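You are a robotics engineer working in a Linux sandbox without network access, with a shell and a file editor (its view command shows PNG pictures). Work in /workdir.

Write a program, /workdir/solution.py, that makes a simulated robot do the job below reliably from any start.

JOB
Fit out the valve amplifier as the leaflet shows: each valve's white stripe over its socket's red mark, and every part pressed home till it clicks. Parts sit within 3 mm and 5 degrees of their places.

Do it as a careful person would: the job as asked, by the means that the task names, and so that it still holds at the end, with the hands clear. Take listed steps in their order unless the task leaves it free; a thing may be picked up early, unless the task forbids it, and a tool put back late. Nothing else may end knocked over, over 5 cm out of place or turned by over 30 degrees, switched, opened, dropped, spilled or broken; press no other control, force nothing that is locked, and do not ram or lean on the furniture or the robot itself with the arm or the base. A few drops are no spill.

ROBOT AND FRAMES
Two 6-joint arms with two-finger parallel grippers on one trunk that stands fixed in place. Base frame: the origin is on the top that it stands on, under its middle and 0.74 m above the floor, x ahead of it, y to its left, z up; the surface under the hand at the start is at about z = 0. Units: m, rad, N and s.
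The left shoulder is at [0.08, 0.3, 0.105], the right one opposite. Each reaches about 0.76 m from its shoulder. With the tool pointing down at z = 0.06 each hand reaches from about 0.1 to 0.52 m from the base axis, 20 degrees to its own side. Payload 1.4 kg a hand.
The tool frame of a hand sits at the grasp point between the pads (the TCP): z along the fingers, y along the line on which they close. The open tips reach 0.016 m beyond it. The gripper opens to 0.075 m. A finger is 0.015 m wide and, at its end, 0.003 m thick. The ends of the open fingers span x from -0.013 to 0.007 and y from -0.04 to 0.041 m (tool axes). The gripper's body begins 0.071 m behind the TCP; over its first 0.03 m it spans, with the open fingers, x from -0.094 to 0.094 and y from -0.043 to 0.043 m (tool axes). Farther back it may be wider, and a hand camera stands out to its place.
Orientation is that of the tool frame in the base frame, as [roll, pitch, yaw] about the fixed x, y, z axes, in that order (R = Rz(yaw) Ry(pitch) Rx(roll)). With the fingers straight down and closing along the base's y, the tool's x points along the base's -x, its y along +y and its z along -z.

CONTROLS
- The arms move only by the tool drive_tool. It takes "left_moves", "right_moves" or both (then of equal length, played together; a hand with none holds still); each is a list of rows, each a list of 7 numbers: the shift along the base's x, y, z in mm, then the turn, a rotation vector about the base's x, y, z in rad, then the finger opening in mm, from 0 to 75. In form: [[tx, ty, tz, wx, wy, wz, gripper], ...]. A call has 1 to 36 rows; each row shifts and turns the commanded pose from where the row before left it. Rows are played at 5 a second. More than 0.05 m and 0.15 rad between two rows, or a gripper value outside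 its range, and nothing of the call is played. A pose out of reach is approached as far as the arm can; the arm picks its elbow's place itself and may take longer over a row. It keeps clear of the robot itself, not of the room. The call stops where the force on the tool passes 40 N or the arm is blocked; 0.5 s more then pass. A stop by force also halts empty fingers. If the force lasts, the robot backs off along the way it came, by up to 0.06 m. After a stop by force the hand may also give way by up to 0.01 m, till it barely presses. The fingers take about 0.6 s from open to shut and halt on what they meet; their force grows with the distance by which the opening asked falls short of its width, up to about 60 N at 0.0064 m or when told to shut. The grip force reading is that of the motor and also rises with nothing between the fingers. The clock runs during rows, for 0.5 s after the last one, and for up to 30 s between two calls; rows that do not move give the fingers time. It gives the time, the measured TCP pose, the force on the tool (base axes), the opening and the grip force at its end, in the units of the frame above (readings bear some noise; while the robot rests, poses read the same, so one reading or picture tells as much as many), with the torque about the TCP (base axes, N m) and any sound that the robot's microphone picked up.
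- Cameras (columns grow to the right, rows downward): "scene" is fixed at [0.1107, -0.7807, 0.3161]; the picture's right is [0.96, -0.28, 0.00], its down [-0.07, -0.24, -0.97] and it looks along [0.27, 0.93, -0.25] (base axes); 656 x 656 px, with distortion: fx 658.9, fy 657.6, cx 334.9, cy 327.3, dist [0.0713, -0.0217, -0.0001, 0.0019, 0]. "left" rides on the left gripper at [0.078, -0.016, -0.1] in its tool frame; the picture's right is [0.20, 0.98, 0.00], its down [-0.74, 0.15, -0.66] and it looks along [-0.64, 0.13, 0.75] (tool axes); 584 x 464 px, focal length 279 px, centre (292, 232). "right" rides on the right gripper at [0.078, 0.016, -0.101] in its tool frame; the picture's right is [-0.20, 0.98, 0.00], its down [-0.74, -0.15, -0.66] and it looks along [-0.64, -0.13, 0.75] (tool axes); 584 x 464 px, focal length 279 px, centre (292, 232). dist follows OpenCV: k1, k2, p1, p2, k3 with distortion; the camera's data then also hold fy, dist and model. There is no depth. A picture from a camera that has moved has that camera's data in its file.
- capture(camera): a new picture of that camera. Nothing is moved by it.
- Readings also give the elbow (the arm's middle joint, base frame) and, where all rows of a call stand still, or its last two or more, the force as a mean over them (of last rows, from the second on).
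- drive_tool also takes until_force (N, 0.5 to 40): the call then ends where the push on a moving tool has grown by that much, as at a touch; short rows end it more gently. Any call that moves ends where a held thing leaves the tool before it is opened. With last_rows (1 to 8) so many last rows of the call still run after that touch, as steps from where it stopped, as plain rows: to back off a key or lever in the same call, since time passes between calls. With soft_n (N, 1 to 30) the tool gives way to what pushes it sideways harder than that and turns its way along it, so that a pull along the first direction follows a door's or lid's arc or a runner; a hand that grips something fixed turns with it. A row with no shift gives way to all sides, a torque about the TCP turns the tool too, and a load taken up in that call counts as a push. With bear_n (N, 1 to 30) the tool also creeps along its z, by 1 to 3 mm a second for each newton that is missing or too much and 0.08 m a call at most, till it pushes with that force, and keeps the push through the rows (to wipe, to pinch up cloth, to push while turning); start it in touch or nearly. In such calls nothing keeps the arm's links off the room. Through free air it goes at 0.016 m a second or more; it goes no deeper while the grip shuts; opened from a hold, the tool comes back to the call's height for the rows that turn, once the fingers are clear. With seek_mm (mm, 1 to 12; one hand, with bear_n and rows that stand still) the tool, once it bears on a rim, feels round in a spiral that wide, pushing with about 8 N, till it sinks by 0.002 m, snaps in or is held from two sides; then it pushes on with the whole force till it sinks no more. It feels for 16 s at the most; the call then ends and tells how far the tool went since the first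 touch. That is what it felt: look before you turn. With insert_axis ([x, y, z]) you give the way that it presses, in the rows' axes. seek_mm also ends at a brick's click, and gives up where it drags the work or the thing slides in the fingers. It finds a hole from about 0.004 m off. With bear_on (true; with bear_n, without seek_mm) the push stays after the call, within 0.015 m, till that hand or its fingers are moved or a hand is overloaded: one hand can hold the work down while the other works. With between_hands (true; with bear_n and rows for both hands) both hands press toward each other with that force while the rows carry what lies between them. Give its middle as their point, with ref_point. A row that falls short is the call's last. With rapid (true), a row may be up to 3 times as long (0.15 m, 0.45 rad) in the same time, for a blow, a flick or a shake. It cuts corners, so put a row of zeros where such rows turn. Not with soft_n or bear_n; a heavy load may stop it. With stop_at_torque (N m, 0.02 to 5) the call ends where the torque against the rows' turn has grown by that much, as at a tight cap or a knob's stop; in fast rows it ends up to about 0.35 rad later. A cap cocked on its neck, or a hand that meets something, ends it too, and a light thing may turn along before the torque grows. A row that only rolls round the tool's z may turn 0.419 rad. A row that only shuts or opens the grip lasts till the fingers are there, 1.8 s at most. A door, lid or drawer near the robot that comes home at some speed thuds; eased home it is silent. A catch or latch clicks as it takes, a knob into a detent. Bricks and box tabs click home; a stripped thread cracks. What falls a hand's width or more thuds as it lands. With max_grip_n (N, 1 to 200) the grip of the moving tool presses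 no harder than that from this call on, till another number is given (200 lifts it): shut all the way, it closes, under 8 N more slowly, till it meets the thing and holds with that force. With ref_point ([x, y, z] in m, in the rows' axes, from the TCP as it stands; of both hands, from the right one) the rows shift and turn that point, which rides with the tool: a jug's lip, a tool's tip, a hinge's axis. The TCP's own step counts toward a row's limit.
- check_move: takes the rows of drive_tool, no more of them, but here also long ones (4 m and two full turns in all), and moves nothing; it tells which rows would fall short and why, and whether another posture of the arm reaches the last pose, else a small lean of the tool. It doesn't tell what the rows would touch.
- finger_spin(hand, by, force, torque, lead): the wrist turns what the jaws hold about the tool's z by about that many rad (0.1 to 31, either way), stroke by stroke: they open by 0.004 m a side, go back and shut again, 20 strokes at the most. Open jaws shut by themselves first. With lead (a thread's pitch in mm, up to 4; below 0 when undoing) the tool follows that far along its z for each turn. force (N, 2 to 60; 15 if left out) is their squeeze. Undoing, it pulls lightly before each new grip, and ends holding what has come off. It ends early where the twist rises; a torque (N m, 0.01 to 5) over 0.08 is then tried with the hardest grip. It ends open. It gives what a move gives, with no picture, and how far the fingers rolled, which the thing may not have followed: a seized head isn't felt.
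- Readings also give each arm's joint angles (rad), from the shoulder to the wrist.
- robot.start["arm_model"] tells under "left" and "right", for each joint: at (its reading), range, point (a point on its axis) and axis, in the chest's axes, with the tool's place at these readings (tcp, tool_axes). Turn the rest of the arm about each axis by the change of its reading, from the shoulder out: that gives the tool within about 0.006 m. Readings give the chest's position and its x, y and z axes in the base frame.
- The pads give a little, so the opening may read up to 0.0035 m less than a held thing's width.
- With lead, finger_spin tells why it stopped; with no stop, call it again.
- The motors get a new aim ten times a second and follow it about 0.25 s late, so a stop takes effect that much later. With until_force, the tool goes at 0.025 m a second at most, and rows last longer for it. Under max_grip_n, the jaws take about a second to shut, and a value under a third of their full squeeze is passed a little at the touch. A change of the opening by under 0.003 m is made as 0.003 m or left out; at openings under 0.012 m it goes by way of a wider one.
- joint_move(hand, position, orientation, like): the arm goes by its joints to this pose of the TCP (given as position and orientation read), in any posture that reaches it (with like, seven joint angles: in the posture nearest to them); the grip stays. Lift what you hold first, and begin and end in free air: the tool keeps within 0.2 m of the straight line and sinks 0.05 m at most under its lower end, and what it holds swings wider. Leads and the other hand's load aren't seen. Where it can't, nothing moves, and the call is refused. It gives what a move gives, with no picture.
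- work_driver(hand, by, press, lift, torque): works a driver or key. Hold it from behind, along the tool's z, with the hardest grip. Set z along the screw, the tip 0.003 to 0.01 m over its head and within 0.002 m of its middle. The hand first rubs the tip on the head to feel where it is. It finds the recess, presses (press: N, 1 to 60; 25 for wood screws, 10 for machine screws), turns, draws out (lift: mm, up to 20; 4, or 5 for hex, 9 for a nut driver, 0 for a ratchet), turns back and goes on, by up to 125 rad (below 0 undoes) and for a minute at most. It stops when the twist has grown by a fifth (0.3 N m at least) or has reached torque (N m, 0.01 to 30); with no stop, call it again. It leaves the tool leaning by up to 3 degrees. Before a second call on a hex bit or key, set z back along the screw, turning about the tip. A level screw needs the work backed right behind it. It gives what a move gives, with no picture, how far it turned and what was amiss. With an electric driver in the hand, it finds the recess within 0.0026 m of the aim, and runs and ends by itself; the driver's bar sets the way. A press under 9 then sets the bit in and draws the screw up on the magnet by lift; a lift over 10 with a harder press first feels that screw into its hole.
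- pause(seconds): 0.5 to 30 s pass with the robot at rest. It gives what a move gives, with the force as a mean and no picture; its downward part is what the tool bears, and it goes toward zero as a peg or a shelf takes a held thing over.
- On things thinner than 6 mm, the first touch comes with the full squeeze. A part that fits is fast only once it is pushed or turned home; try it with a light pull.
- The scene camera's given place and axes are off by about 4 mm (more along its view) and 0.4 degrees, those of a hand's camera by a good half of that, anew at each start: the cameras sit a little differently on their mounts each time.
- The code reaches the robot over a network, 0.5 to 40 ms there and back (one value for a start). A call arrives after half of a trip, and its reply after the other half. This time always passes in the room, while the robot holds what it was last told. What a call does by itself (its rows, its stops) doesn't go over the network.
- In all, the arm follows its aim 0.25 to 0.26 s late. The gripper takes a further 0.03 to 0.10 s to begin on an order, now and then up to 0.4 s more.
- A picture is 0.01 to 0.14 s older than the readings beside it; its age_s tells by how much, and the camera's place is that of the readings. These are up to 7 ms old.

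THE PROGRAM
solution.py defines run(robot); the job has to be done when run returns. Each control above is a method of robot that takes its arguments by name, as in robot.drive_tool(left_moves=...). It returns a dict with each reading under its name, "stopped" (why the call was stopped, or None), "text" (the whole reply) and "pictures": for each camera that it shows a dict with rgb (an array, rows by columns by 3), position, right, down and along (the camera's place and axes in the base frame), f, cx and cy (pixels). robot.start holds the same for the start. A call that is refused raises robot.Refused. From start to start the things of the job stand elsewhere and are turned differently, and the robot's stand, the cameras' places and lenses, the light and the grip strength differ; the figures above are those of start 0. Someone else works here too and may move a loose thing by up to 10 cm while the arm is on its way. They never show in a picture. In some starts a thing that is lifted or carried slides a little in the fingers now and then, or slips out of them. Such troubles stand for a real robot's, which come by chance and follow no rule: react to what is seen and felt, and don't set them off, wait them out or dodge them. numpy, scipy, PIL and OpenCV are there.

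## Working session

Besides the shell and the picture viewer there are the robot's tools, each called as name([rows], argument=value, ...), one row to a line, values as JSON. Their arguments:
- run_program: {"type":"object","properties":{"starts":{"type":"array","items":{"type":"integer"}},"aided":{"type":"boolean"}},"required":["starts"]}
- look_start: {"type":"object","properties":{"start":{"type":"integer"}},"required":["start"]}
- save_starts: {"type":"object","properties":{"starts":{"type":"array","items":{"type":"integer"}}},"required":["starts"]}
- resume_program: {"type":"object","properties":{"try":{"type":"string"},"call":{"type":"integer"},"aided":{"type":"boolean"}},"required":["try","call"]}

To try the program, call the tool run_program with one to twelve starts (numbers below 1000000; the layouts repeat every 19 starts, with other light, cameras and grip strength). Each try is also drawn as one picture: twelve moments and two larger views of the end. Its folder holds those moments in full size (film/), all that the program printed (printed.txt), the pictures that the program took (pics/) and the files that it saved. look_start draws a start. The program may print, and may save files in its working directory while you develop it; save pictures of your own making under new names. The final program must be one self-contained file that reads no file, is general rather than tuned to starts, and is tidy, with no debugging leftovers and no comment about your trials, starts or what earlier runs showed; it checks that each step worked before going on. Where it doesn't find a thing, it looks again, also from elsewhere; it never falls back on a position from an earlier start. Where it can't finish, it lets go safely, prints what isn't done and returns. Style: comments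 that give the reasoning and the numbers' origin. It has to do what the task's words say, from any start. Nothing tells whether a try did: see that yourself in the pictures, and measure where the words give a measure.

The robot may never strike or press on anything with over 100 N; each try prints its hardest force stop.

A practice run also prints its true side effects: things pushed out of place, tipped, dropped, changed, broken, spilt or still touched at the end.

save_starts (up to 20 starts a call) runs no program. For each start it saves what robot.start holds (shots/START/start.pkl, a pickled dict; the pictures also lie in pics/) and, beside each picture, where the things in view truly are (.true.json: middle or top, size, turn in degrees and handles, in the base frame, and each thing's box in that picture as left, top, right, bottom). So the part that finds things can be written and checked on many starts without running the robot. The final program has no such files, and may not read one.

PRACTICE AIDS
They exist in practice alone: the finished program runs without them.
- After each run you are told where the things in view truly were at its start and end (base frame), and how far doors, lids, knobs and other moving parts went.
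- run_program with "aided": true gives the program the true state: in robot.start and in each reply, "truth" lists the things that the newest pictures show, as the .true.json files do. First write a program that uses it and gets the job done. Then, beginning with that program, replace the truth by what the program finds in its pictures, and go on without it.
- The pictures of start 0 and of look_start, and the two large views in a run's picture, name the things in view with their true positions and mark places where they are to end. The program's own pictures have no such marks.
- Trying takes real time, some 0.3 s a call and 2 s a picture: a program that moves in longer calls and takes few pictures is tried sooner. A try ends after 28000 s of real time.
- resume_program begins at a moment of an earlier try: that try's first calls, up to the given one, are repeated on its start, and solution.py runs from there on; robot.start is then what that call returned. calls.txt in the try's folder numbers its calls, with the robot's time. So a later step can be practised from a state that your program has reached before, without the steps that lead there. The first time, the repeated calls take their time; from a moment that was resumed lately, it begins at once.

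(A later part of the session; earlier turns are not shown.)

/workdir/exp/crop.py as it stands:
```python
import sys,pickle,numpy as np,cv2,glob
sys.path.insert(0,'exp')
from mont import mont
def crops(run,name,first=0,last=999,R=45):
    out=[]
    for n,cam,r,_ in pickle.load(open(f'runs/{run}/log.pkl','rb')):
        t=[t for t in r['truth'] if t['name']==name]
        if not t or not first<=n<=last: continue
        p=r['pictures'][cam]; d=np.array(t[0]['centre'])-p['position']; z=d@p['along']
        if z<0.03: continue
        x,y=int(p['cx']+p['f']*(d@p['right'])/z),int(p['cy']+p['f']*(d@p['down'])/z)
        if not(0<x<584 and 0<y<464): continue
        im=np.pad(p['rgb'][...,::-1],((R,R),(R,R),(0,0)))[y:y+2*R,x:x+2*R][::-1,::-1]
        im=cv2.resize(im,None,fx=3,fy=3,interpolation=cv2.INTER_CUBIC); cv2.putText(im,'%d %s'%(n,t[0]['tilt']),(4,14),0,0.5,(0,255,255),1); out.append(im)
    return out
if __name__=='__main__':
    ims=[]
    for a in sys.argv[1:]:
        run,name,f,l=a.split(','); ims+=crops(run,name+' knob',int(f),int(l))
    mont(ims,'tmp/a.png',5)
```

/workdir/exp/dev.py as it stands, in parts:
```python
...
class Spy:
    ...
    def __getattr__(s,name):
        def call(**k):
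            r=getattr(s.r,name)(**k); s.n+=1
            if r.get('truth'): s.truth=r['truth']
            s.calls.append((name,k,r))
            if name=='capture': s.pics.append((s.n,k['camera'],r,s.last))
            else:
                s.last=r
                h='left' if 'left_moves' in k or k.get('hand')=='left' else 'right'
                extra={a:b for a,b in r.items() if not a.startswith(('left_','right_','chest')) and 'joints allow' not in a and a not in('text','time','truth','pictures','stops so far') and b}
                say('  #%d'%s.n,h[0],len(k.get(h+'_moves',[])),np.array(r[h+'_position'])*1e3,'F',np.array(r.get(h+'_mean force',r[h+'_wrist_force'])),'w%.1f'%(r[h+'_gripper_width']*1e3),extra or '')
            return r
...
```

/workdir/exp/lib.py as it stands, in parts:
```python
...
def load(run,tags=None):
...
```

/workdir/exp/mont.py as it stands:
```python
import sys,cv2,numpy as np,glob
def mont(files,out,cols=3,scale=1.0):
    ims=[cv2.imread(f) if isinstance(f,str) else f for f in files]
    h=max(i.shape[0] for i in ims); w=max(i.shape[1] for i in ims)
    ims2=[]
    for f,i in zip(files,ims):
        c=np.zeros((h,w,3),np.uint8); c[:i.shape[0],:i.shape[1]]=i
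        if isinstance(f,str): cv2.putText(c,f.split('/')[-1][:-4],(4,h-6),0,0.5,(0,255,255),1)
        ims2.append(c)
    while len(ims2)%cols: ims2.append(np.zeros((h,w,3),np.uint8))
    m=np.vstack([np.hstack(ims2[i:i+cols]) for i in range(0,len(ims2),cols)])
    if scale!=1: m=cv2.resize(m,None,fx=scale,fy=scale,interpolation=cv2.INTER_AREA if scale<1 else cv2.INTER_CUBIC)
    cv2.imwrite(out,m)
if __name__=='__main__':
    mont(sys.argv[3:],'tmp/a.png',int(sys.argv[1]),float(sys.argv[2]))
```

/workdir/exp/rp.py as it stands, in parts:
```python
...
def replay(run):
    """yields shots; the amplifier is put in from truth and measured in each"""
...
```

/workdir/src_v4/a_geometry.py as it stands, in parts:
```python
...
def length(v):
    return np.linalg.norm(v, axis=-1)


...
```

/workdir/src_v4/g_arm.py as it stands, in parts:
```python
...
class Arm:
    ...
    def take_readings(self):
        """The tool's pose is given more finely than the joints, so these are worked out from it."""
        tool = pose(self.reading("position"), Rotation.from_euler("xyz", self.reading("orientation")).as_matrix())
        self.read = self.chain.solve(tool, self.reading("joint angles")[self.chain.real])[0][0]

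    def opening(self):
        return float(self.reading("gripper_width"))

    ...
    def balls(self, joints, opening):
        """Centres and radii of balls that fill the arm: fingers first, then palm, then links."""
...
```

```bash
cd /workdir && n=$(grep -n "does not find" runs/053_start290/log.txt | head -1 | cut -d: -f1); awk -v n=$n 'NR<=n && NR>n-215' runs/053_start290/log.txt | grep -v "see #" | cut -c1-150 | tail -105; grep "== take" runs/053_start290/log.txt; grep "== take" runs/053_start252/log.txt | tail -4
```

```text
  #303 l 29 [363.7 122.6 188.4] F [-0.3  0.1 -0.9] w22.9 
  #304 l 8 [364.1 122.3 111.5] F [ 0.1  0.4 -0.5] w22.9 
  #305 r 22 [215.4 106.3 197.4] F [ 0.  -1.2 -0.8] w0.0 
  #308 l 3 [364.5 122.7  92.8] F [ 0.1 -0.5  0.9] w22.9 
  #309 l 2 [364.6 122.7  92.7] F [-0.2  0.5 -0.4] w22.9 
  #310 l 2 [364.3 123.9  90.7] F [-0.2  0.3 -0.7] w22.9 
  #311 l 2 [364.6 124.1  89.2] F [-0.2 -0.5 -0.2] w22.9 
  #314 l 10 [363.9 123.9  83.1] F [-1.8  0.1  2.3] w22.9 
  #315 l 6 [364.3 124.8  83. ] F [ 0.  -0.8  3.3] w22.9 {'left hand out of reach, approached as far as the arm can': 'row 2 (row 2: the arm would meet
   rim [-0.1 -0.8 12.1] y-20.1 l0.1 depth -0.1
  #316 l 10 [364.8 123.7  83.2] F [0.3 0.6 1.9] w22.9 
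  #317 l 6 [364.7 123.7  83.2] F [-1.7  1.   2.3] w22.9 {'left hand out of reach, approached as far as the arm can': 'row 1 (row 1: the arm would meet
   rim [-0.7  0.1 12. ] y-20.4 l0.2 depth -0.0
  #318 l 10 [364.8 124.   83.3] F [ 1.5 -1.2  2.1] w22.9 
  #319 l 6 [364.6 124.4  82.9] F [-1.4  0.9  2.1] w22.9 {'left hand out of reach, approached as far as the arm can': 'row 2 (row 2: the arm would meet
   rim [-0.3 -0.2 11.5] y-20.3 l0.2 depth 0.5
  #320 l 2 [362.8 124.2  84.8] F [-0.6  0.7  0.1] w22.9 
  #323 l 10 [364.1 123.5  82.9] F [ 0.8 -0.2  2.2] w22.9 
  #324 l 6 [364.2 123.9  82.7] F [0.3 0.1 2.5] w22.9 {'left hand out of reach, approached as far as the arm can': 'row 2 (row 2: the arm would meet th
   rim [-0.7 -0.4 11.7] y-20.3 l0.2 depth 0.3
  #325 l 10 [363.6 123.4  81.4] F [ 4.2 -1.7  0.2] w22.9 
  #326 l 6 [363.  123.2  80.3] F [ 0.5 -0.4  0.2] w22.9 {'left hand out of reach, approached as far as the arm can': 'row 2 (row 2: the arm would meet
  #327 l 5 [363.  123.2  80.3] F [-0.3 -0.3  0.7] w22.9 {'left hand out of reach, approached as far as the arm can': 'row 1 (row 1: the arm would meet
  #328 l 4 [363.  123.2  80.3] F [ 0.9 -1.2  0.5] w22.9 {'left hand out of reach, approached as far as the arm can': 'row 1 (row 1: the arm would meet
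   rim [-0.  -0.4  9.7] y-19.9 l0.3 depth 2.3
  #329 l 10 [362.7 122.4  82.3] F [ 1.  -1.3  0.3] w22.9 
  #330 l 6 [362.8 123.2  79.9] F [-0.3 -0.1  0.3] w22.9 {'left hand out of reach, approached as far as the arm can': 'row 2 (row 2: the arm would meet
  #331 l 5 [362.8 123.2  79.9] F [ 0.8 -0.1  0.1] w22.9 {'left hand out of reach, approached as far as the arm can': 'row 1 (row 1: the arm would meet
  #332 l 4 [362.8 123.2  79.9] F [-0.2 -0.7  0.2] w22.9 {'left hand out of reach, approached as far as the arm can': 'row 1 (row 1: the arm would meet
   rim [ 0.5  0.1 10. ] y-20.0 l0.3 depth 2.0
  #333 l 3 [363.1 122.4  86.3] F [ 1.1  0.1 -0.8] w22.9 
  #336 l 10 [361.7 121.9  83.9] F [-0.4  1.6 -1. ] w22.9 
  #337 l 6 [362.  121.9  83.9] F [-0.3 -1.   0. ] w22.9 {'left hand out of reach, approached as far as the arm can': 'row 1 (row 1: the arm would meet
   rim [ 1.5  0.5 12.1] y-20.0 l0.4 depth -0.1
  #338 l 10 [362.6 123.5  82.9] F [ 1.1 -1.4  1.3] w22.9 
  #339 l 6 [363.  124.   81.6] F [ 0.7 -0.7  1.7] w22.9 {'left hand out of reach, approached as far as the arm can': 'row 3 (row 3: the arm would meet
  #340 l 5 [363.  124.   81.5] F [ 1.1 -0.8  1.7] w22.9 {'left hand out of reach, approached as far as the arm can': 'row 1 (row 1: the arm would meet
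  #341 l 4 [363.  124.   81.5] F [ 0.6 -1.6  2.5] w22.9 {'left hand out of reach, approached as far as the arm can': 'row 1 (row 1: the arm would meet
   rim [1.  0.  9.8] y-20.2 l0.3 depth 2.2
  #342 l 10 [362.7 123.7  83.6] F [-0.8  0.  -0.9] w22.9 
  #343 l 6 [362.5 123.6  81.5] F [-2.7 -0.5  0.6] w22.9 {'left hand out of reach, approached as far as the arm can': 'row 3 (row 3: the arm would meet
  #344 l 5 [362.7 123.8  81.6] F [-0.8 -0.4  0.9] w22.9 {'left hand out of reach, approached as far as the arm can': 'row 1 (row 1: the arm would meet
  #345 l 4 [362.8 123.7  81.6] F [ 1.8 -1.1  1.4] w22.9 {'left hand out of reach, approached as far as the arm can': 'row 1 (row 1: the arm would meet
   rim [ 0.9 -0.4 10.5] y-20.3 l0.2 depth 1.5
  #346 l 3 [363.5 122.3  88.1] F [-0.5  0.3 -0.4] w22.9 
  #349 l 10 [365.9 122.2  86.7] F [-0.3  0.2  0.5] w22.9 
  #350 l 6 [365.4 124.8  83.1] F [ 1.4 -1.2  3.2] w22.9 {'left hand out of reach, approached as far as the arm can': 'row 4 (row 4: the arm would meet
   rim [-1.7 -1.2 11.7] y-20.2 l0.2 depth 0.3
  #351 l 10 [365.1 122.4  88.4] F [ 0.1 -0.1  0.7] w22.9 
  #352 l 6 [362.4 126.1  82.8] F [ 0.8 -0.6  3.2] w22.9 
   rim [ 1.4 -2.7 11.4] y-20.2 l0.4 depth 0.6
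  #353 l 10 [363.6 121.2  87. ] F [ 1.1 -0.1 -0.6] w22.9 
  #354 l 6 [362.4 124.9  82.6] F [-1.6  0.4  1.4] w22.9 
   rim [ 0.9 -2.  11.3] y-20.4 l0.2 depth 0.7
  #355 l 2 [364.7 121.5  92.4] F [ 0.  -0.1 -0.2] w22.9 
  #358 l 10 [365.2 123.2  86.9] F [ 0.1 -1.1 -0.8] w22.9 
  #359 l 6 [363.8 126.   82.8] F [ 2.  -0.7  3.8] w22.9 
   rim [ 0.  -1.5 12.4] y-20.4 l0.2 depth -0.4
  #360 l 10 [362.2 125.2  84.7] F [ 3.8 -0.9  1.2] w22.9 
  #361 l 6 [361.5 126.5  82.4] F [ 0.8 -0.7  4. ] w22.9 
   rim [ 2.3 -2.2 11.6] y-20.3 l0.3 depth 0.4
  #362 l 10 [364.8 123.7  86.1] F [ 2.5 -0.3 -1.5] w22.9 
  #363 l 6 [363.5 126.7  82.5] F [-0.7 -0.9  3.1] w22.9 
   rim [ 0.4 -2.1 11.8] y-20.4 l0.2 depth 0.2
  #364 l 2 [364.3 123.4  89.6] F [ 0.8  0.1 -1.7] w22.9 
  #367 l 10 [363.8 124.8  87.2] F [-0.6  0.4  0.5] w22.9 
  #368 l 6 [362.2 128.9  82.6] F [ 1.1 -0.9  3.6] w22.9 
   rim [ 1.4 -5.3 11.1] y-20.2 l0.3 depth 0.9
  #369 l 10 [363.8 122.7  87. ] F [0.5 0.3 0.3] w22.9 
  #370 l 6 [362.1 125.6  82.8] F [-1.5  0.8  1.5] w22.9 {'left hand out of reach, approached as far as the arm can': 'row 4 (row 4: the arm would meet
   rim [ 0.8 -3.8 11.5] y-20.0 l0.4 depth 0.5
  #371 l 10 [365.3 122.9  87. ] F [-0.6  0.1 -0.1] w22.9 
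  #372 l 6 [364.  125.6  82.5] F [-1.3  0.2  2.1] w22.9 
   rim [-0.7 -2.8 11.2] y-20.1 l0.3 depth 0.8
  #373 l 3 [363.5 122.2  88.2] F [-0.1  0.2 -0.7] w22.9 
  #376 l 10 [361.1 124.2  84.8] F [ 1.7 -0.5  0.2] w22.9 
  #377 l 6 [359.8 126.5  82.5] F [0.2 0.1 3.6] w22.9 
   rim [ 3.8 -3.4 11.4] y-20.0 l0.3 depth 0.6
  #378 l 10 [363.1 120.9  86.1] F [0.5 0.1 0. ] w22.9 
  #379 l 6 [363.  121.5  84.6] F [-0.6 -0.7 -0.4] w22.9 {'left hand out of reach, approached as far as the arm can': 'row 2 (row 2: the arm would meet
   rim [ 0.3  0.6 13.3] y-20.0 l0.3 depth -1.3
  #380 l 10 [365.7 122.1  88.5] F [-0.8  0.5  0.2] w22.9 
  #381 l 6 [362.6 125.6  82.8] F [-2.9  1.1  0.9] w22.9 
  #382 l 5 [362.6 125.6  82.8] F [-1.9  0.1  1.3] w22.9 {'left hand out of reach, approached as far as the arm can': 'row 1 (row 1: the arm would meet
  #383 l 4 [362.6 125.6  82.8] F [-1.1  0.4  1.2] w22.9 
   rim [ 1.1 -2.2 11. ] y-20.3 l0.5 depth 1.0
  #384 l 2 [365.5 120.7  97.3] F [-0.2 -0.3 -1.2] w22.9 
  #387 l 10 [360.8 123.1  89.8] F [0.1 0.4 0. ] w22.9 
  #388 l 6 [356.2 130.4  83. ] F [-0.9  0.7  0.8] w22.9 
   rim [ 7.  -8.4 12.6] y-20.0 l2.2 depth -0.6
  #389 l 10 [366.4 121.3  91.8] F [-0.5  0.   0.6] w22.9 
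  #390 l 6 [361.4 128.7  83.3] F [-1.9  0.7 -0.7] w22.9 
   rim [ 1.8 -6.7 12.6] y-20.0 l2.3 depth -0.6
  #391 l 10 [362.2 126.1  90.6] F [0.8 0.7 0.1] w22.9 
  #392 l 6 [357.3 133.7  83.6] F [-0.9 -0.  -0.4] w22.9 
   rim [  6.6 -10.3  12.5] y-20.4 l2.3 depth -0.5
== TROUBLE ('the balance knob does not find its way in',) ['run', 'fit_part', 'run', 'enter']
== take left cost 0.0 tilt 30 heading 90 put 90
== take left cost 0.0 tilt 30 heading 80 put 80
== take left cost 0.4 tilt 55 heading 90 put 90
== take right cost 1.8 tilt 40 heading 0 put 270
== take right cost 1.4 tilt 50 heading 0 put 210
== take right cost 1.3 tilt 45 heading 0 put 290
== take left cost 1.3 tilt 0 heading 0 put 260
== take left cost 2.0 tilt -10 heading 270 put 250
== take left cost 2.1 tilt 30 heading 310 put 320
== take left cost 2.1 tilt 35 heading 320 put 320
== take left cost 4.0 tilt 0 heading 310 put 260
== take right cost 0.9 tilt -15 heading 320 put 320
== take left cost 1.5 tilt -10 heading 350 put 240
== take right cost 1.3 tilt 40 heading 0 put 240
== take left cost 1.4 tilt 0 heading 30 put 260
== take right cost 0.8 tilt -15 heading 320 put 330
== take left cost 1.6 tilt -10 heading 330 put 240
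```

```bash
cd /workdir && grep -h "out of reach" runs/053_start290/log.txt | head -3 | cut -c60-420; grep -c "out of reach" runs/0[4-5]*/log.txt | grep -v ":0"; python3 - <<'E'
import pickle,numpy as np
M=pickle.load(open('/workdir/runs/053_start290/moves.pkl','rb'))
for n,k,r in M[-10000:]:
    if 'would meet' in r['text']:
        print(r['left_joint angles'],r['left_position'],r['left_orientation'],r['right_position']); print(r['text'][-600:]); break
E
```

```text
eft hand out of reach, approached as far as the arm can': 'row 2 (row 2: the arm would meet the other arm; short by 0.005 m and 0.017 rad)'}
eft hand out of reach, approached as far as the arm can': 'row 1 (row 1: the arm would meet the other arm; short by 0.004 m and 0.017 rad)'}
eft hand out of reach, approached as far as the arm can': 'row 2 (row 2: the arm would meet the other arm; short by 0.005 m and 0.017 rad)'}
runs/042_start212/log.txt:2
runs/045_start236/log.txt:2
runs/053_start290/log.txt:21
[0.302, 0.236, 0.0, 1.782, 1.061, 1.367, 1.557] [0.3643, 0.1248, 0.083] [-3.074, -0.203, -1.9] [0.2153, 0.1066, 0.1975]
t of reach, approached as far as the arm can: row 2 (row 2: the arm would meet the other arm; short by 0.005 m and 0.017 rad)
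right_position: [0.2153, 0.1066, 0.1975]
right_orientation: [-3.122, 0.754, -2.939]
right_wrist_force: [1.2, -1.4, 0.1]
right_moment: [0.0, 0.05, 0.01]
right_gripper_width: 0.0
right_finger_force: 13.8
right_joint angles: [1.384, 0.457, 0.0, 1.044, 1.319, 2.265, 1.072]
right_elbow: [0.0852, -0.1661, 0.342]
left joints allow a turn about the tool's z of: [0.0, -0.349]
chest position: [-0.0001, 0.0002, 0.105]
chest axes: [[1.0, 0.0, 0.0], [0.0, 1.0, 0.0], [0.0, 0.0, 1.0]]
```

```bash
cd /workdir && cat src/c_hand.py; cat > exp/arm2.py <<'E'
from rp import *
for run in ('053_start290','042_start212','045_start236'):
    r,cell,shots=replay(run)
    M=pickle.load(open(f'/workdir/runs/{run}/moves.pkl','rb'))
    k=0
    for n,kw,rep in M:
        if 'would meet' in rep['text']:
            cell.state=rep; [a.take_readings() for a in cell.arms]
            side='left' if 'left_moves' in kw else 'right'
            a,b=cell.arms
            ca,ra=a.balls(a.aim*0+a.read,a.opening()); cb,rb=b.balls(b.read,b.opening())
            d=length(ca[:,None]-cb)-ra[:,None]-rb
            i,j=np.unravel_index(np.argmin(d),d.shape)
            big=(ra[:,None]>0.01)&(rb>0.01)
            print(run,side,re.search(r'would meet[^)]*',rep['text'])[0],'all %.0f'%(d.min()*1e3),i,j,ra[i],rb[j],'big %.0f'%(d[big].min()*1e3),len(ra),(ra>0.01).sum())
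            k+=1
            if k>3: break
E
cd exp; python3 arm2.py
```

```text
# ---------------------------------------------------------------- the hand's shape
# In tool axes and millimetres, from square-on pictures of the gripper. A finger is a wedge: its
# edge on the camera's side is straight, the other sweeps back to the body.
# Rows: z, least x, greatest x, thickness.
FINGER = np.array([[16, -5, 7, 3], [0, -21, 8, 7], [-20, -39, 9, 12], [-40, -62, 9, 20],
                   [-51, -94, 10, 27], [-66, -94, 10, 27]], float)
BODY = (-94, 8, 47, -92, -64)


def finger_corners(side, opening, slices=FINGER):
    inner = opening / MM / 2
    return MM * np.array([[x, side * (inner + out), z] for z, low, high, thick in slices
                          for x in (low, high) for out in (0, thick)])


def mask_own_hand(picture, camera_in_tool, opening, margin=5):
    """Marks the part of a hand camera's picture that the gripper itself fills."""
    low, high, half, back, front = BODY
    body = MM * np.array([[x, y, z] for x in (low, high) for y in (-half - 8, half + 8) for z in (back - 20, front)])
    pieces = [body] + [finger_corners(side, opening, FINGER[i:i + 2])
                       for side in (-1, 1) for i in range(len(FINGER) - 1)]
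    filled = np.zeros_like(picture.open)
    for piece in pieces:
        pixels = picture.pixels(apply(inverse(camera_in_tool), piece))
        cv2.fillConvexPoly(filled, cv2.convexHull(np.rint(pixels).astype(np.int32)), 1)
    picture.open = 1 - cv2.dilate(filled, cv2.getStructuringElement(cv2.MORPH_ELLIPSE, (2 * margin + 1,) * 2))


def finger_balls(opening):
    """Rows of centre and radius of balls that fill both fingers."""
    rows, z = [], FINGER[0, 0] - 2
    while z > FINGER[-1, 0]:
        low, high, thick = (np.interp(-z, -FINGER[:, 0], FINGER[:, i]) for i in (1, 2, 3))
        radius = max(thick / 2, 2.5)
        for x in np.linspace(low + 0.7 * radius, high - 0.7 * radius, 2 + int((high - low) / radius / 2.2)):
            rows += [[x, side * (opening / MM / 2 + thick / 2), z, radius] for side in (-1, 1)]
        z -= 1.4 * radius
    return MM * np.array(rows)


def palm_balls(camera):
    """The same for the gripper's body, its motor, and the camera on its stalk."""
    rows = [[x, y, -78, 16] for x in np.linspace(-82, -4, 5) for y in np.linspace(-35, 35, 4)]
    rows += [[-82, 0, -100, 16]] + [[-44, 0, z, 32] for z in (-110, -135, -160, -185)]
    eye = camera / MM + [7, 0, -6]
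    rows += [[*eye, 18]] + [[*(eye + share * ([-14, 0, -120] - eye)), 8] for share in np.linspace(0.2, 1, 6)]
    return MM * np.array(rows)
053_start290 left would meet the other arm; short by 0.005 m and 0.017 rad all 46 146 111 0.045 0.016 big 46 155 51
053_start290 left would meet the other arm; short by 0.004 m and 0.017 rad all 46 146 111 0.045 0.016 big 46 155 51
053_start290 left would meet the other arm; short by 0.005 m and 0.017 rad all 46 146 111 0.045 0.016 big 46 155 51
053_start290 left would meet the other arm; short by 0.004 m and 0.017 rad all 46 146 111 0.045 0.016 big 46 155 51
045_start236 right would meet the robot's body; short by 0.004 m and 0.017 rad all 276 154 99 0.045 0.0135 big 276 155 51
045_start236 right would meet the robot's body; short by 0.003 m and 0.0 rad all 276 154 99 0.045 0.0135 big 276 155 51
```

```bash
cd /workdir && n=$(grep -n "evid silver" runs/053_start3007/log.txt | head -1 | cut -d: -f1); tail -n +$n runs/053_start3007/log.txt | grep -v "see #.* amplifier" | head -52 | cut -c1-110; python3 exp/crop.py 053_start3007,volume,0,90
```

```text
  evid silver 9 0.02 [ 532. -311.    2.] way 0 rival 0.00 
  #28 r 10 [ 261.6 -398.6  268.5] F [-0.3  0.2 -0.4] w0.0 
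  #29 l 9 [249.9 390.9 198.1] F [0.5 0.2 1.1] w0.0 
  evid silver 10 0.02 [ 532. -311.    2.] way 0 rival 0.00 
  #31 l 9 [268.2 409.4 275.4] F [ 0.3 -0.5 -2.3] w0.0 
  #32 r 15 [ 133.3 -104.2  200.4] F [ 0.4 -0.2  0.3] w0.0 
  evid silver 11 0.00 [241. -23.   2.] way 0 rival 0.00 
  #34 r 15 [ 262.3 -398.5  271.3] F [ 0.1  0.6 -1.6] w0.0 
  #35 l 30 [ 62.8 -35.1 201.8] F [ 0.7 -0.3  0.1] w0.0 
  evid silver 12 0.03 [ 160. -305.    2.] way 0 rival 0.02 
  #37 l 30 [267.5 408.2 275.5] F [-1.5 -0.8 -3.6] w0.0 
  #38 r 9 [ 299.4 -406.   197. ] F [-0.6 -0.9  0.5] w0.0 
  evid silver 13 0.03 [ 160. -305.    2.] way 0 rival 0.02 
  #40 r 20 [ 83.1  26.  198.6] F [ 0.5 -1.5  0. ] w0.0 
  evid silver 14 0.03 [ 160. -305.    2.] way 0 rival 0.02 
  #42 r 20 [ 264.7 -400.1  272.1] F [ 1.3 -0.8 -0.4] w0.0 
  #43 l 12 [358.4 165.6 195.3] F [-1.   0.2 -1.8] w0.0 
  evid silver 15 0.03 [ 160. -305.    2.] way 0 rival 0.02 
  #45 l 12 [267.5 409.  274.7] F [ 0.  -0.5 -0.9] w0.0 
  #46 r 10 [ 252.  -217.3  197.6] F [0.3 0.1 1. ] w0.0 
  evid silver 16 0.03 [ 160. -305.    2.] way 0 rival 0.02 
  #48 r 10 [ 262.  -398.6  270.5] F [1.8 0.7 0.9] w0.0 
  #49 l 17 [ 55.2  86.  202.1] F [1.3 1.1 0.8] w0.0 
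  evid silver 17 0.02 [   4. -452.    2.] way 0 rival 0.01 
  #51 l 8 [ 62.1 -33.5 199.4] F [-0.1  1.4 -1.1] w0.0 
  evid silver 18 0.04 [ 157. -305.    2.] way 0 rival 0.01 
  #53 l 17 [209.2 323.4 202.7] F [ 0.7 -0.9  1.5] w0.0 
  evid silver 19 0.04 [ 157. -305.    2.] way 0 rival 0.01 
  #55 l 18 [360.  167.1 197.1] F [-1.3 -0.2 -1.3] w0.0 
  evid silver 20 0.04 [ 157. -305.    2.] way 0 rival 0.01 
  #57 l 21 [267.5 408.6 276.3] F [0.7 0.  0.7] w0.0 
  #58 r 22 [ 85.2  27.  201.1] F [-0.5 -2.2 -1.2] w0.0 
  evid silver 21 0.04 [ 157. -305.    2.] way 0 rival 0.01 
  #60 r 22 [ 265.  -398.9  271.6] F [ 0.2  0.3 -0.6] w0.0 
  #61 l 19 [136.8  37.5 202.6] F [1.  0.5 1.2] w0.0 
  evid silver 22 0.04 [ 157. -305.    2.] way 0 rival 0.02 
  #63 l 19 [267.6 410.1 273.8] F [ 0.4  0.2 -0.6] w0.0 
  #64 r 19 [ 24.1 -96.9 201.2] F [1.3 0.3 0.1] w0.0 
  evid silver 23 0.04 [ 157. -305.    2.] way 0 rival 0.02 
  #66 r 19 [ 262.  -399.4  267.8] F [-0.2 -0.4 -1.3] w0.0 
  #67 l 14 [358.  441.7 196.5] F [-0.7  0.1 -0.9] w0.0 
  evid silver 24 0.04 [ 157. -305.    2.] way 0 rival 0.02 
  #69 l 14 [267.7 410.6 274.6] F [0.4 1.7 0.6] w0.0 
  #70 r 14 [ 266.7 -274.   195.1] F [0.2 0.5 0.4] w0.0 
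  evid silver 25 0.04 [ 157. -305.    2.] way 0 rival 0.02 
  #72 r 12 [152.6 -48.8 196.5] F [ 0.3 -1.  -1.1] w0.0 
  evid silver 26 0.04 [ 157. -305.    2.] way 0 rival 0.02 
  #74 r 21 [ 323.5 -335.8  195.7] F [-0.9 -0.4 -0.6] w0.0 
  evid silver 27 0.04 [ 157. -305.    2.] way 0 rival 0.02 
  #76 r 8 [ 263.9 -400.2  268.5] F [ 0.5  0.4 -0.8] w0.0 
  #77 l 18 [154.1 -16.8 202.6] F [ 0.6 -0.2  0.3] w0.0 
  evid silver 28 0.08 [ 157. -302.    2.] way 0 rival 0.02 
```

View /workdir/tmp/a.png

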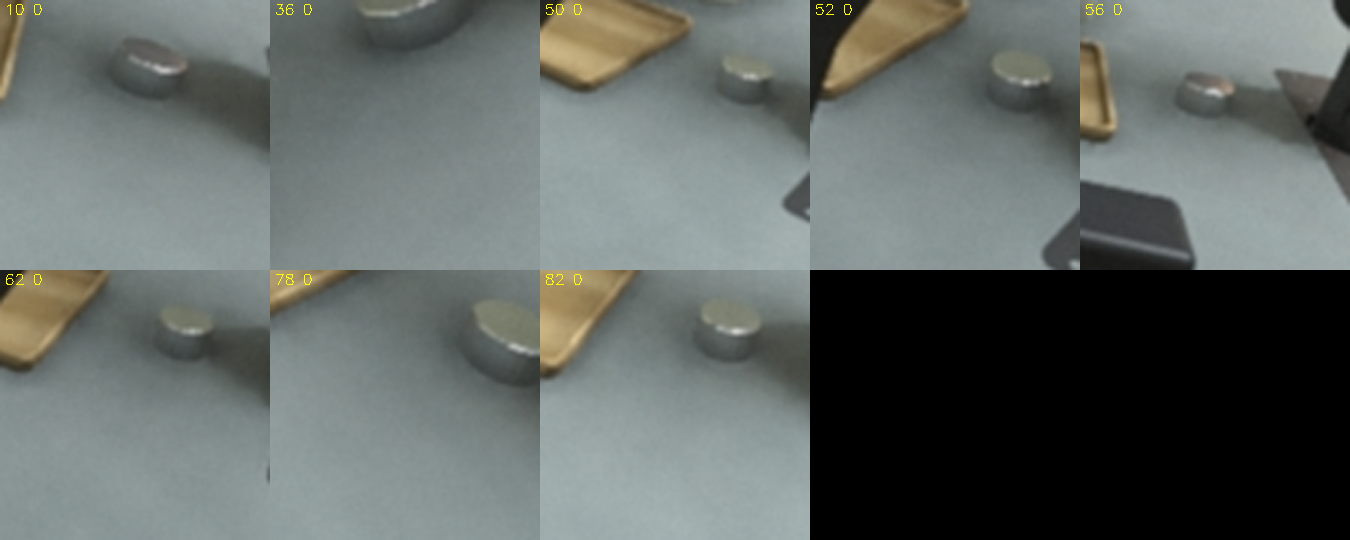

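```bash
cd /workdir && cat src/b_maps.py; sed -n '/^def search_outline/,$p' src/b_edges.py; grep -n "PLAIN\|SURE\|FAINT" src/b_edges.py src/e_belief.py | head; cat exp/fk2.py | head -50; ls runs/*/log.pkl | wc -l; ls runs/*/log.pkl | cut -d/ -f2 | tr '\n' ' '
```

```text
class EdgeMaps:
    """How much more than by chance a picture has, within slack pixels, an edge of a given colour
    and direction. It scores an outline at many places at once."""

    WAYS = 16

    def __init__(self, picture, slack):
        self.picture, self.slack, self.maps = picture, slack, {}
        bright = picture.smooth.mean(-1, keepdims=True) + 40
        self.slopes = [cv2.Sobel(picture.smooth, cv2.CV_32F, i, 1 - i) / (8 * bright) for i in (1, 0)]

    def of(self, colour):
        if colour not in self.maps:
            if any(colour):
                x, y = (slope @ np.float32(colour) for slope in self.slopes)
                contrast, angle, period = np.hypot(x, y), np.arctan2(-y, -x), 2 * math.pi
            else:
                xx, xy, yy = ((self.slopes[i] * self.slopes[k]).mean(-1) for i, k in ((0, 0), (0, 1), (1, 1)))
                contrast, angle, period = np.sqrt(xx + yy), np.arctan2(2 * xy, xx - yy) / 2, math.pi
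            # On a plain table a faint edge tells as much as a strong one does amid clutter.
            usual = 0.006 + cv2.blur(contrast, (10 * self.slack + 1,) * 2)
            strength = self.picture.open * contrast ** 3 / (contrast ** 3 + usual ** 3)
            disc = cv2.getStructuringElement(cv2.MORPH_ELLIPSE, (2 * self.slack + 1,) * 2)
            layers = []
            for way in np.arange(self.WAYS) * 2 * math.pi / self.WAYS:
                aligned = np.abs((angle - way + period / 2) % period - period / 2) < 20 * DEG
                near = cv2.dilate(np.float32(strength * aligned), disc)
                layers.append(np.int8(100 * (near - cv2.blur(near, (10 * self.slack + 1,) * 2))))
            self.maps[colour] = np.array(layers)
        return self.maps[colour]

    def at(self, points, normals, colour):
        """How much of such an edge there is at points of the camera's frame, and which of them show."""
        pixels = self.picture.pixels(points)
        shows = self.picture.shows(pixels)
        x, y = (np.rint(pixels[..., i] * shows).astype(int) for i in (0, 1))
        ways = np.rint(np.arctan2(normals[..., 1], normals[..., 0]) * self.WAYS / (2 * math.pi)).astype(int)
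        return np.array([self.of(colour)[ways % self.WAYS, y, x] * shows / 100, shows])

    def score(self, table, place, shifts):
        """For each shift of the thing, in the camera's axes: the weight on edges, and that in view."""
        out = np.zeros((2, len(shifts)))
        for colour in set(map(tuple, table[:, 6:9])):
            rows = table[(table[:, 6:9] == colour).all(1)]
            points = np.float32(apply(place, rows[:, :3])) + np.float32(shifts)[:, None]
            out += self.at(points, rows[:, 3:6] @ place[:3, :3].T, colour) @ rows[:, 9]
        return out
def search_outline(picture, outline, start, spread, tries=3):
    """Like fit_outline, for a start that may be farther off than the edges are apart.

    Poses are drawn from the prior, scored against the edges, and the best few are fitted.
    """
    table = outline(inverse(start)[:3, 3])
    table = table[::1 + len(table) // 250]
    probe = EdgeSearch(picture, table, start, 1)
    if len(probe.points) < 8:
        return Fit(start)
    root = np.linalg.cholesky(spread)
    reach = float(np.clip(2.5 * np.median(length(probe.slopes(start) @ root)), 4, 30))
    search = EdgeSearch(picture, table, start, reach)
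    slopes = search.slopes(start) @ root
    draws = np.random.default_rng(0).normal(size=(1500, 6))
    draws[0] = 0
    shifts = draws @ slopes.T
    scores = search.score(shifts, max(1.2, reach / 12)) / search.weight.sum() - 0.002 * (draws ** 2).sum(1)
    fits = []
    for _ in range(tries):
        best = int(np.argmax(scores))
        fits.append(fit_outline(picture, outline, start @ nudge(root @ draws[best]), spread, start,
                                (2.0, 1.2, 0.8, 0.6)))
        scores[np.abs(shifts - shifts[best]).mean(1) < max(1.5, reach / 10)] = -1
    return max(fits, key=lambda fit: fit.found * fit.share)


def spread_of(shift, turn, about=(0, 0, 0), axes=np.eye(3)):
    """The covariance of a nudge, from deviations in millimetres and degrees.

    Each is one number, or three for the given axes; the turns are about the given point.
    """
    carry = np.block([[axes, np.cross(np.eye(3), about) @ axes], [np.zeros((3, 3)), axes]])
    return carry @ np.diag(np.r_[np.ones(3) * shift * MM, np.ones(3) * turn * DEG] ** 2) @ carry.T
src/b_edges.py:187:FAINT, PLAIN, SURE = 0.3, 0.4, 0.6
from fk1 import *
def proof(cell,pics,kind,place,n=4,base=0.45):
    mid=apply(place,kind.height/2*MM*UP); tot=[]
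    views=[p for p in pics if p.shows(p.pixels(apply(inverse(p.camera()),mid)))]
    for p in sorted(views,key=lambda p:length(p.camera()[:3,3]-mid))[:n]:
        f=search_outline(p,cell.outline(kind,place,p.neighbour),inverse(p.camera())@place,spread_of(3,np.array([6,6,.2]),.01*UP),1)
        tot.append((f.found,f.expected))
    return np.reshape(tot,(-1,2))
for run,kind in [(a.split(',')[0],KNOBS[a.split(',')[1]=='s']) for a in sys.argv[1:]]:
    cnt=0
    for cell,seg,t in segments(run,NAMES[kind.name]):
        if not t['tilt']: continue
        cnt+=1
        if cnt>3: break
        cell.fallen={kind}; s=Search(cell); s.pictures=seg[:12]; grid,att=s.rests(kind)
        kind.chance=0.15; t0=time.time()
        ev=np.array([s.evidence(kind,w) for w in range(len(att))]); t1=time.time(); out=[]
        for r in range(24):
            w,i,k=np.unravel_index(np.argmax(ev),ev.shape); pl=pose(grid[i,k])@att[w]; P=proof(cell,s.pictures,kind,pl)
            out.append((P[:,0].sum()-0.45*P[:,1].sum(),r,ev[w,i,k],w,length(grid[i,k,:2]-t['centre'][:2])*1e3,P[:,0]/P[:,1]))
            ev[w,length(grid-grid[i,k])<0.02]=0
        print(run,t['centre'],t['tilt'],t['yaw'],len(s.pictures),'%.1f %.1f s'%(t1-t0,time.time()-t1))
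        out.sort(key=lambda o:-o[0])
        for o in [o for o in out if o[4]<12][:3]+[o for o in out if o[4]>=12][:2]: print('   %.0f rank %d ev %.2f way %d d %.0f'%o[:5],np.array2string(o[5],precision=2))
120
003_start7 004_start6 005_start9 006_start0 007_start0 007_start11 007_start5 007_start9 008_start7 009_start7 011_start10 012_start10 012_start14 012_start3 013_start10 015_start10 016_start10 017_start20 019_start20 019_start22 019_start24 019_start27 019_start31 019_start33 019_start36 020_start0 025_start100 025_start101 025_start97 025_start98 026_start114 026_start115 026_start116 026_start119 026_start120 026_start122 029_start115 029_start118 029_start121 029_start123 029_start124 029_start125 030_start115 030_start118 030_start119 030_start120 030_start126 030_start127 033_start128 033_start129 033_start130 033_start131 033_start132 033_start134 034_start130 034_start135 034_start136 034_start137 034_start138 034_start139 035_start140 035_start141 035_start142 035_start143 035_start144 035_start145 036_start141 036_start149 036_start150 036_start154 036_start160 036_start162 037_start141 037_start149 037_start150 037_start151 037_start155 037_start165 038_start192 038_start198 038_start200 038_start206 038_start207 038_start208 042_start1004 042_start1008 042_start2002 042_start212 042_start220 042_start223 043_start1008 043_start212 043_start224 043_start225 043_start226 043_start227 044_start230 044_start233 044_start236 045_start230 045_start236 045_start237 045_start239 046_start239 046_start240 046_start241 046_start244 047_start244 047_start245 047_start246 047_start248 047_start249 050_start3007 050_start3008 053_start251 053_start252 053_start253 053_start271 053_start290 053_start3007 
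```

```bash
cd /workdir && ls src && wc -l src/* && ls runs | tail -8 && diff -r src src_v4
```

```text
a_geometry.py
b_edges.py
b_maps.py
c_hand.py
d_things.py
e_belief.py
f_chain.py
g_arm.py
h_cell.py
i_plan.py
j_grasp.py
j_views.py
k_search.py
l_task.py
m_seat.py
n_job.py
   165 src/a_geometry.py
   249 src/b_edges.py
    49 src/b_maps.py
    49 src/c_hand.py
   200 src/d_things.py
    97 src/e_belief.py
    95 src/f_chain.py
   236 src/g_arm.py
   142 src/h_cell.py
   157 src/i_plan.py
   123 src/j_grasp.py
    48 src/j_views.py
   407 src/k_search.py
   182 src/l_task.py
   146 src/m_seat.py
   102 src/n_job.py
  2447 total
051_start3008
052_start3008
053_start251
053_start252
053_start253
053_start271
053_start290
053_start3007
diff -r src/k_search.py src_v4/k_search.py
170,176c170,174
<         for arm, tool in sorted(sorted(views, key=worth)[-60:], key=lambda view: -worth(view, screens))[:4]:
<             with suppress(NoWay):
<                 park(cell, cell.other(arm))
<                 travel(cell, arm, tool, opening=0.0)
<                 self.pictures.append(Shot(cell, arm))
<                 return self.pictures[-1]
<         raise Trouble("the hands get nowhere to look from")
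---
>         arm, tool = max(sorted(views, key=worth)[-60:], key=lambda view: worth(view, screens))
>         park(cell, cell.other(arm))
>         travel(cell, arm, tool, opening=0.0)
>         self.pictures.append(Shot(cell, arm))
>         return self.pictures[-1]
246,249c244,246
<             # Other things gather up to 0.15, a grey part on a grey table sometimes no more, and less
<             # by an arm's foot, which only the other hand can see. After some further looks it is
<             # enough that nothing else comes near.
<             if evidence[best] > 0.3 or looks >= 4 and evidence[best] > max(min(0.1, 1 / looks), 2.5 * rival):
---
>             # Other things gather up to 0.15, a grey part on a grey table sometimes no more. After
>             # some further looks it is enough that nothing else comes near.
>             if evidence[best] > 0.3 or looks >= 4 and evidence[best] > max(0.1, 2.5 * rival):
251d247
<             promise = 2000 * max(evidence[best] - min(0.07, 1.5 * rival), 0)
253c249
<                                    np.r_[likely * np.ones(len(table)), promise])
---
>                                    np.r_[likely * np.ones(len(table)), 2000 * max(evidence[best] - 0.07, 0)])
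```

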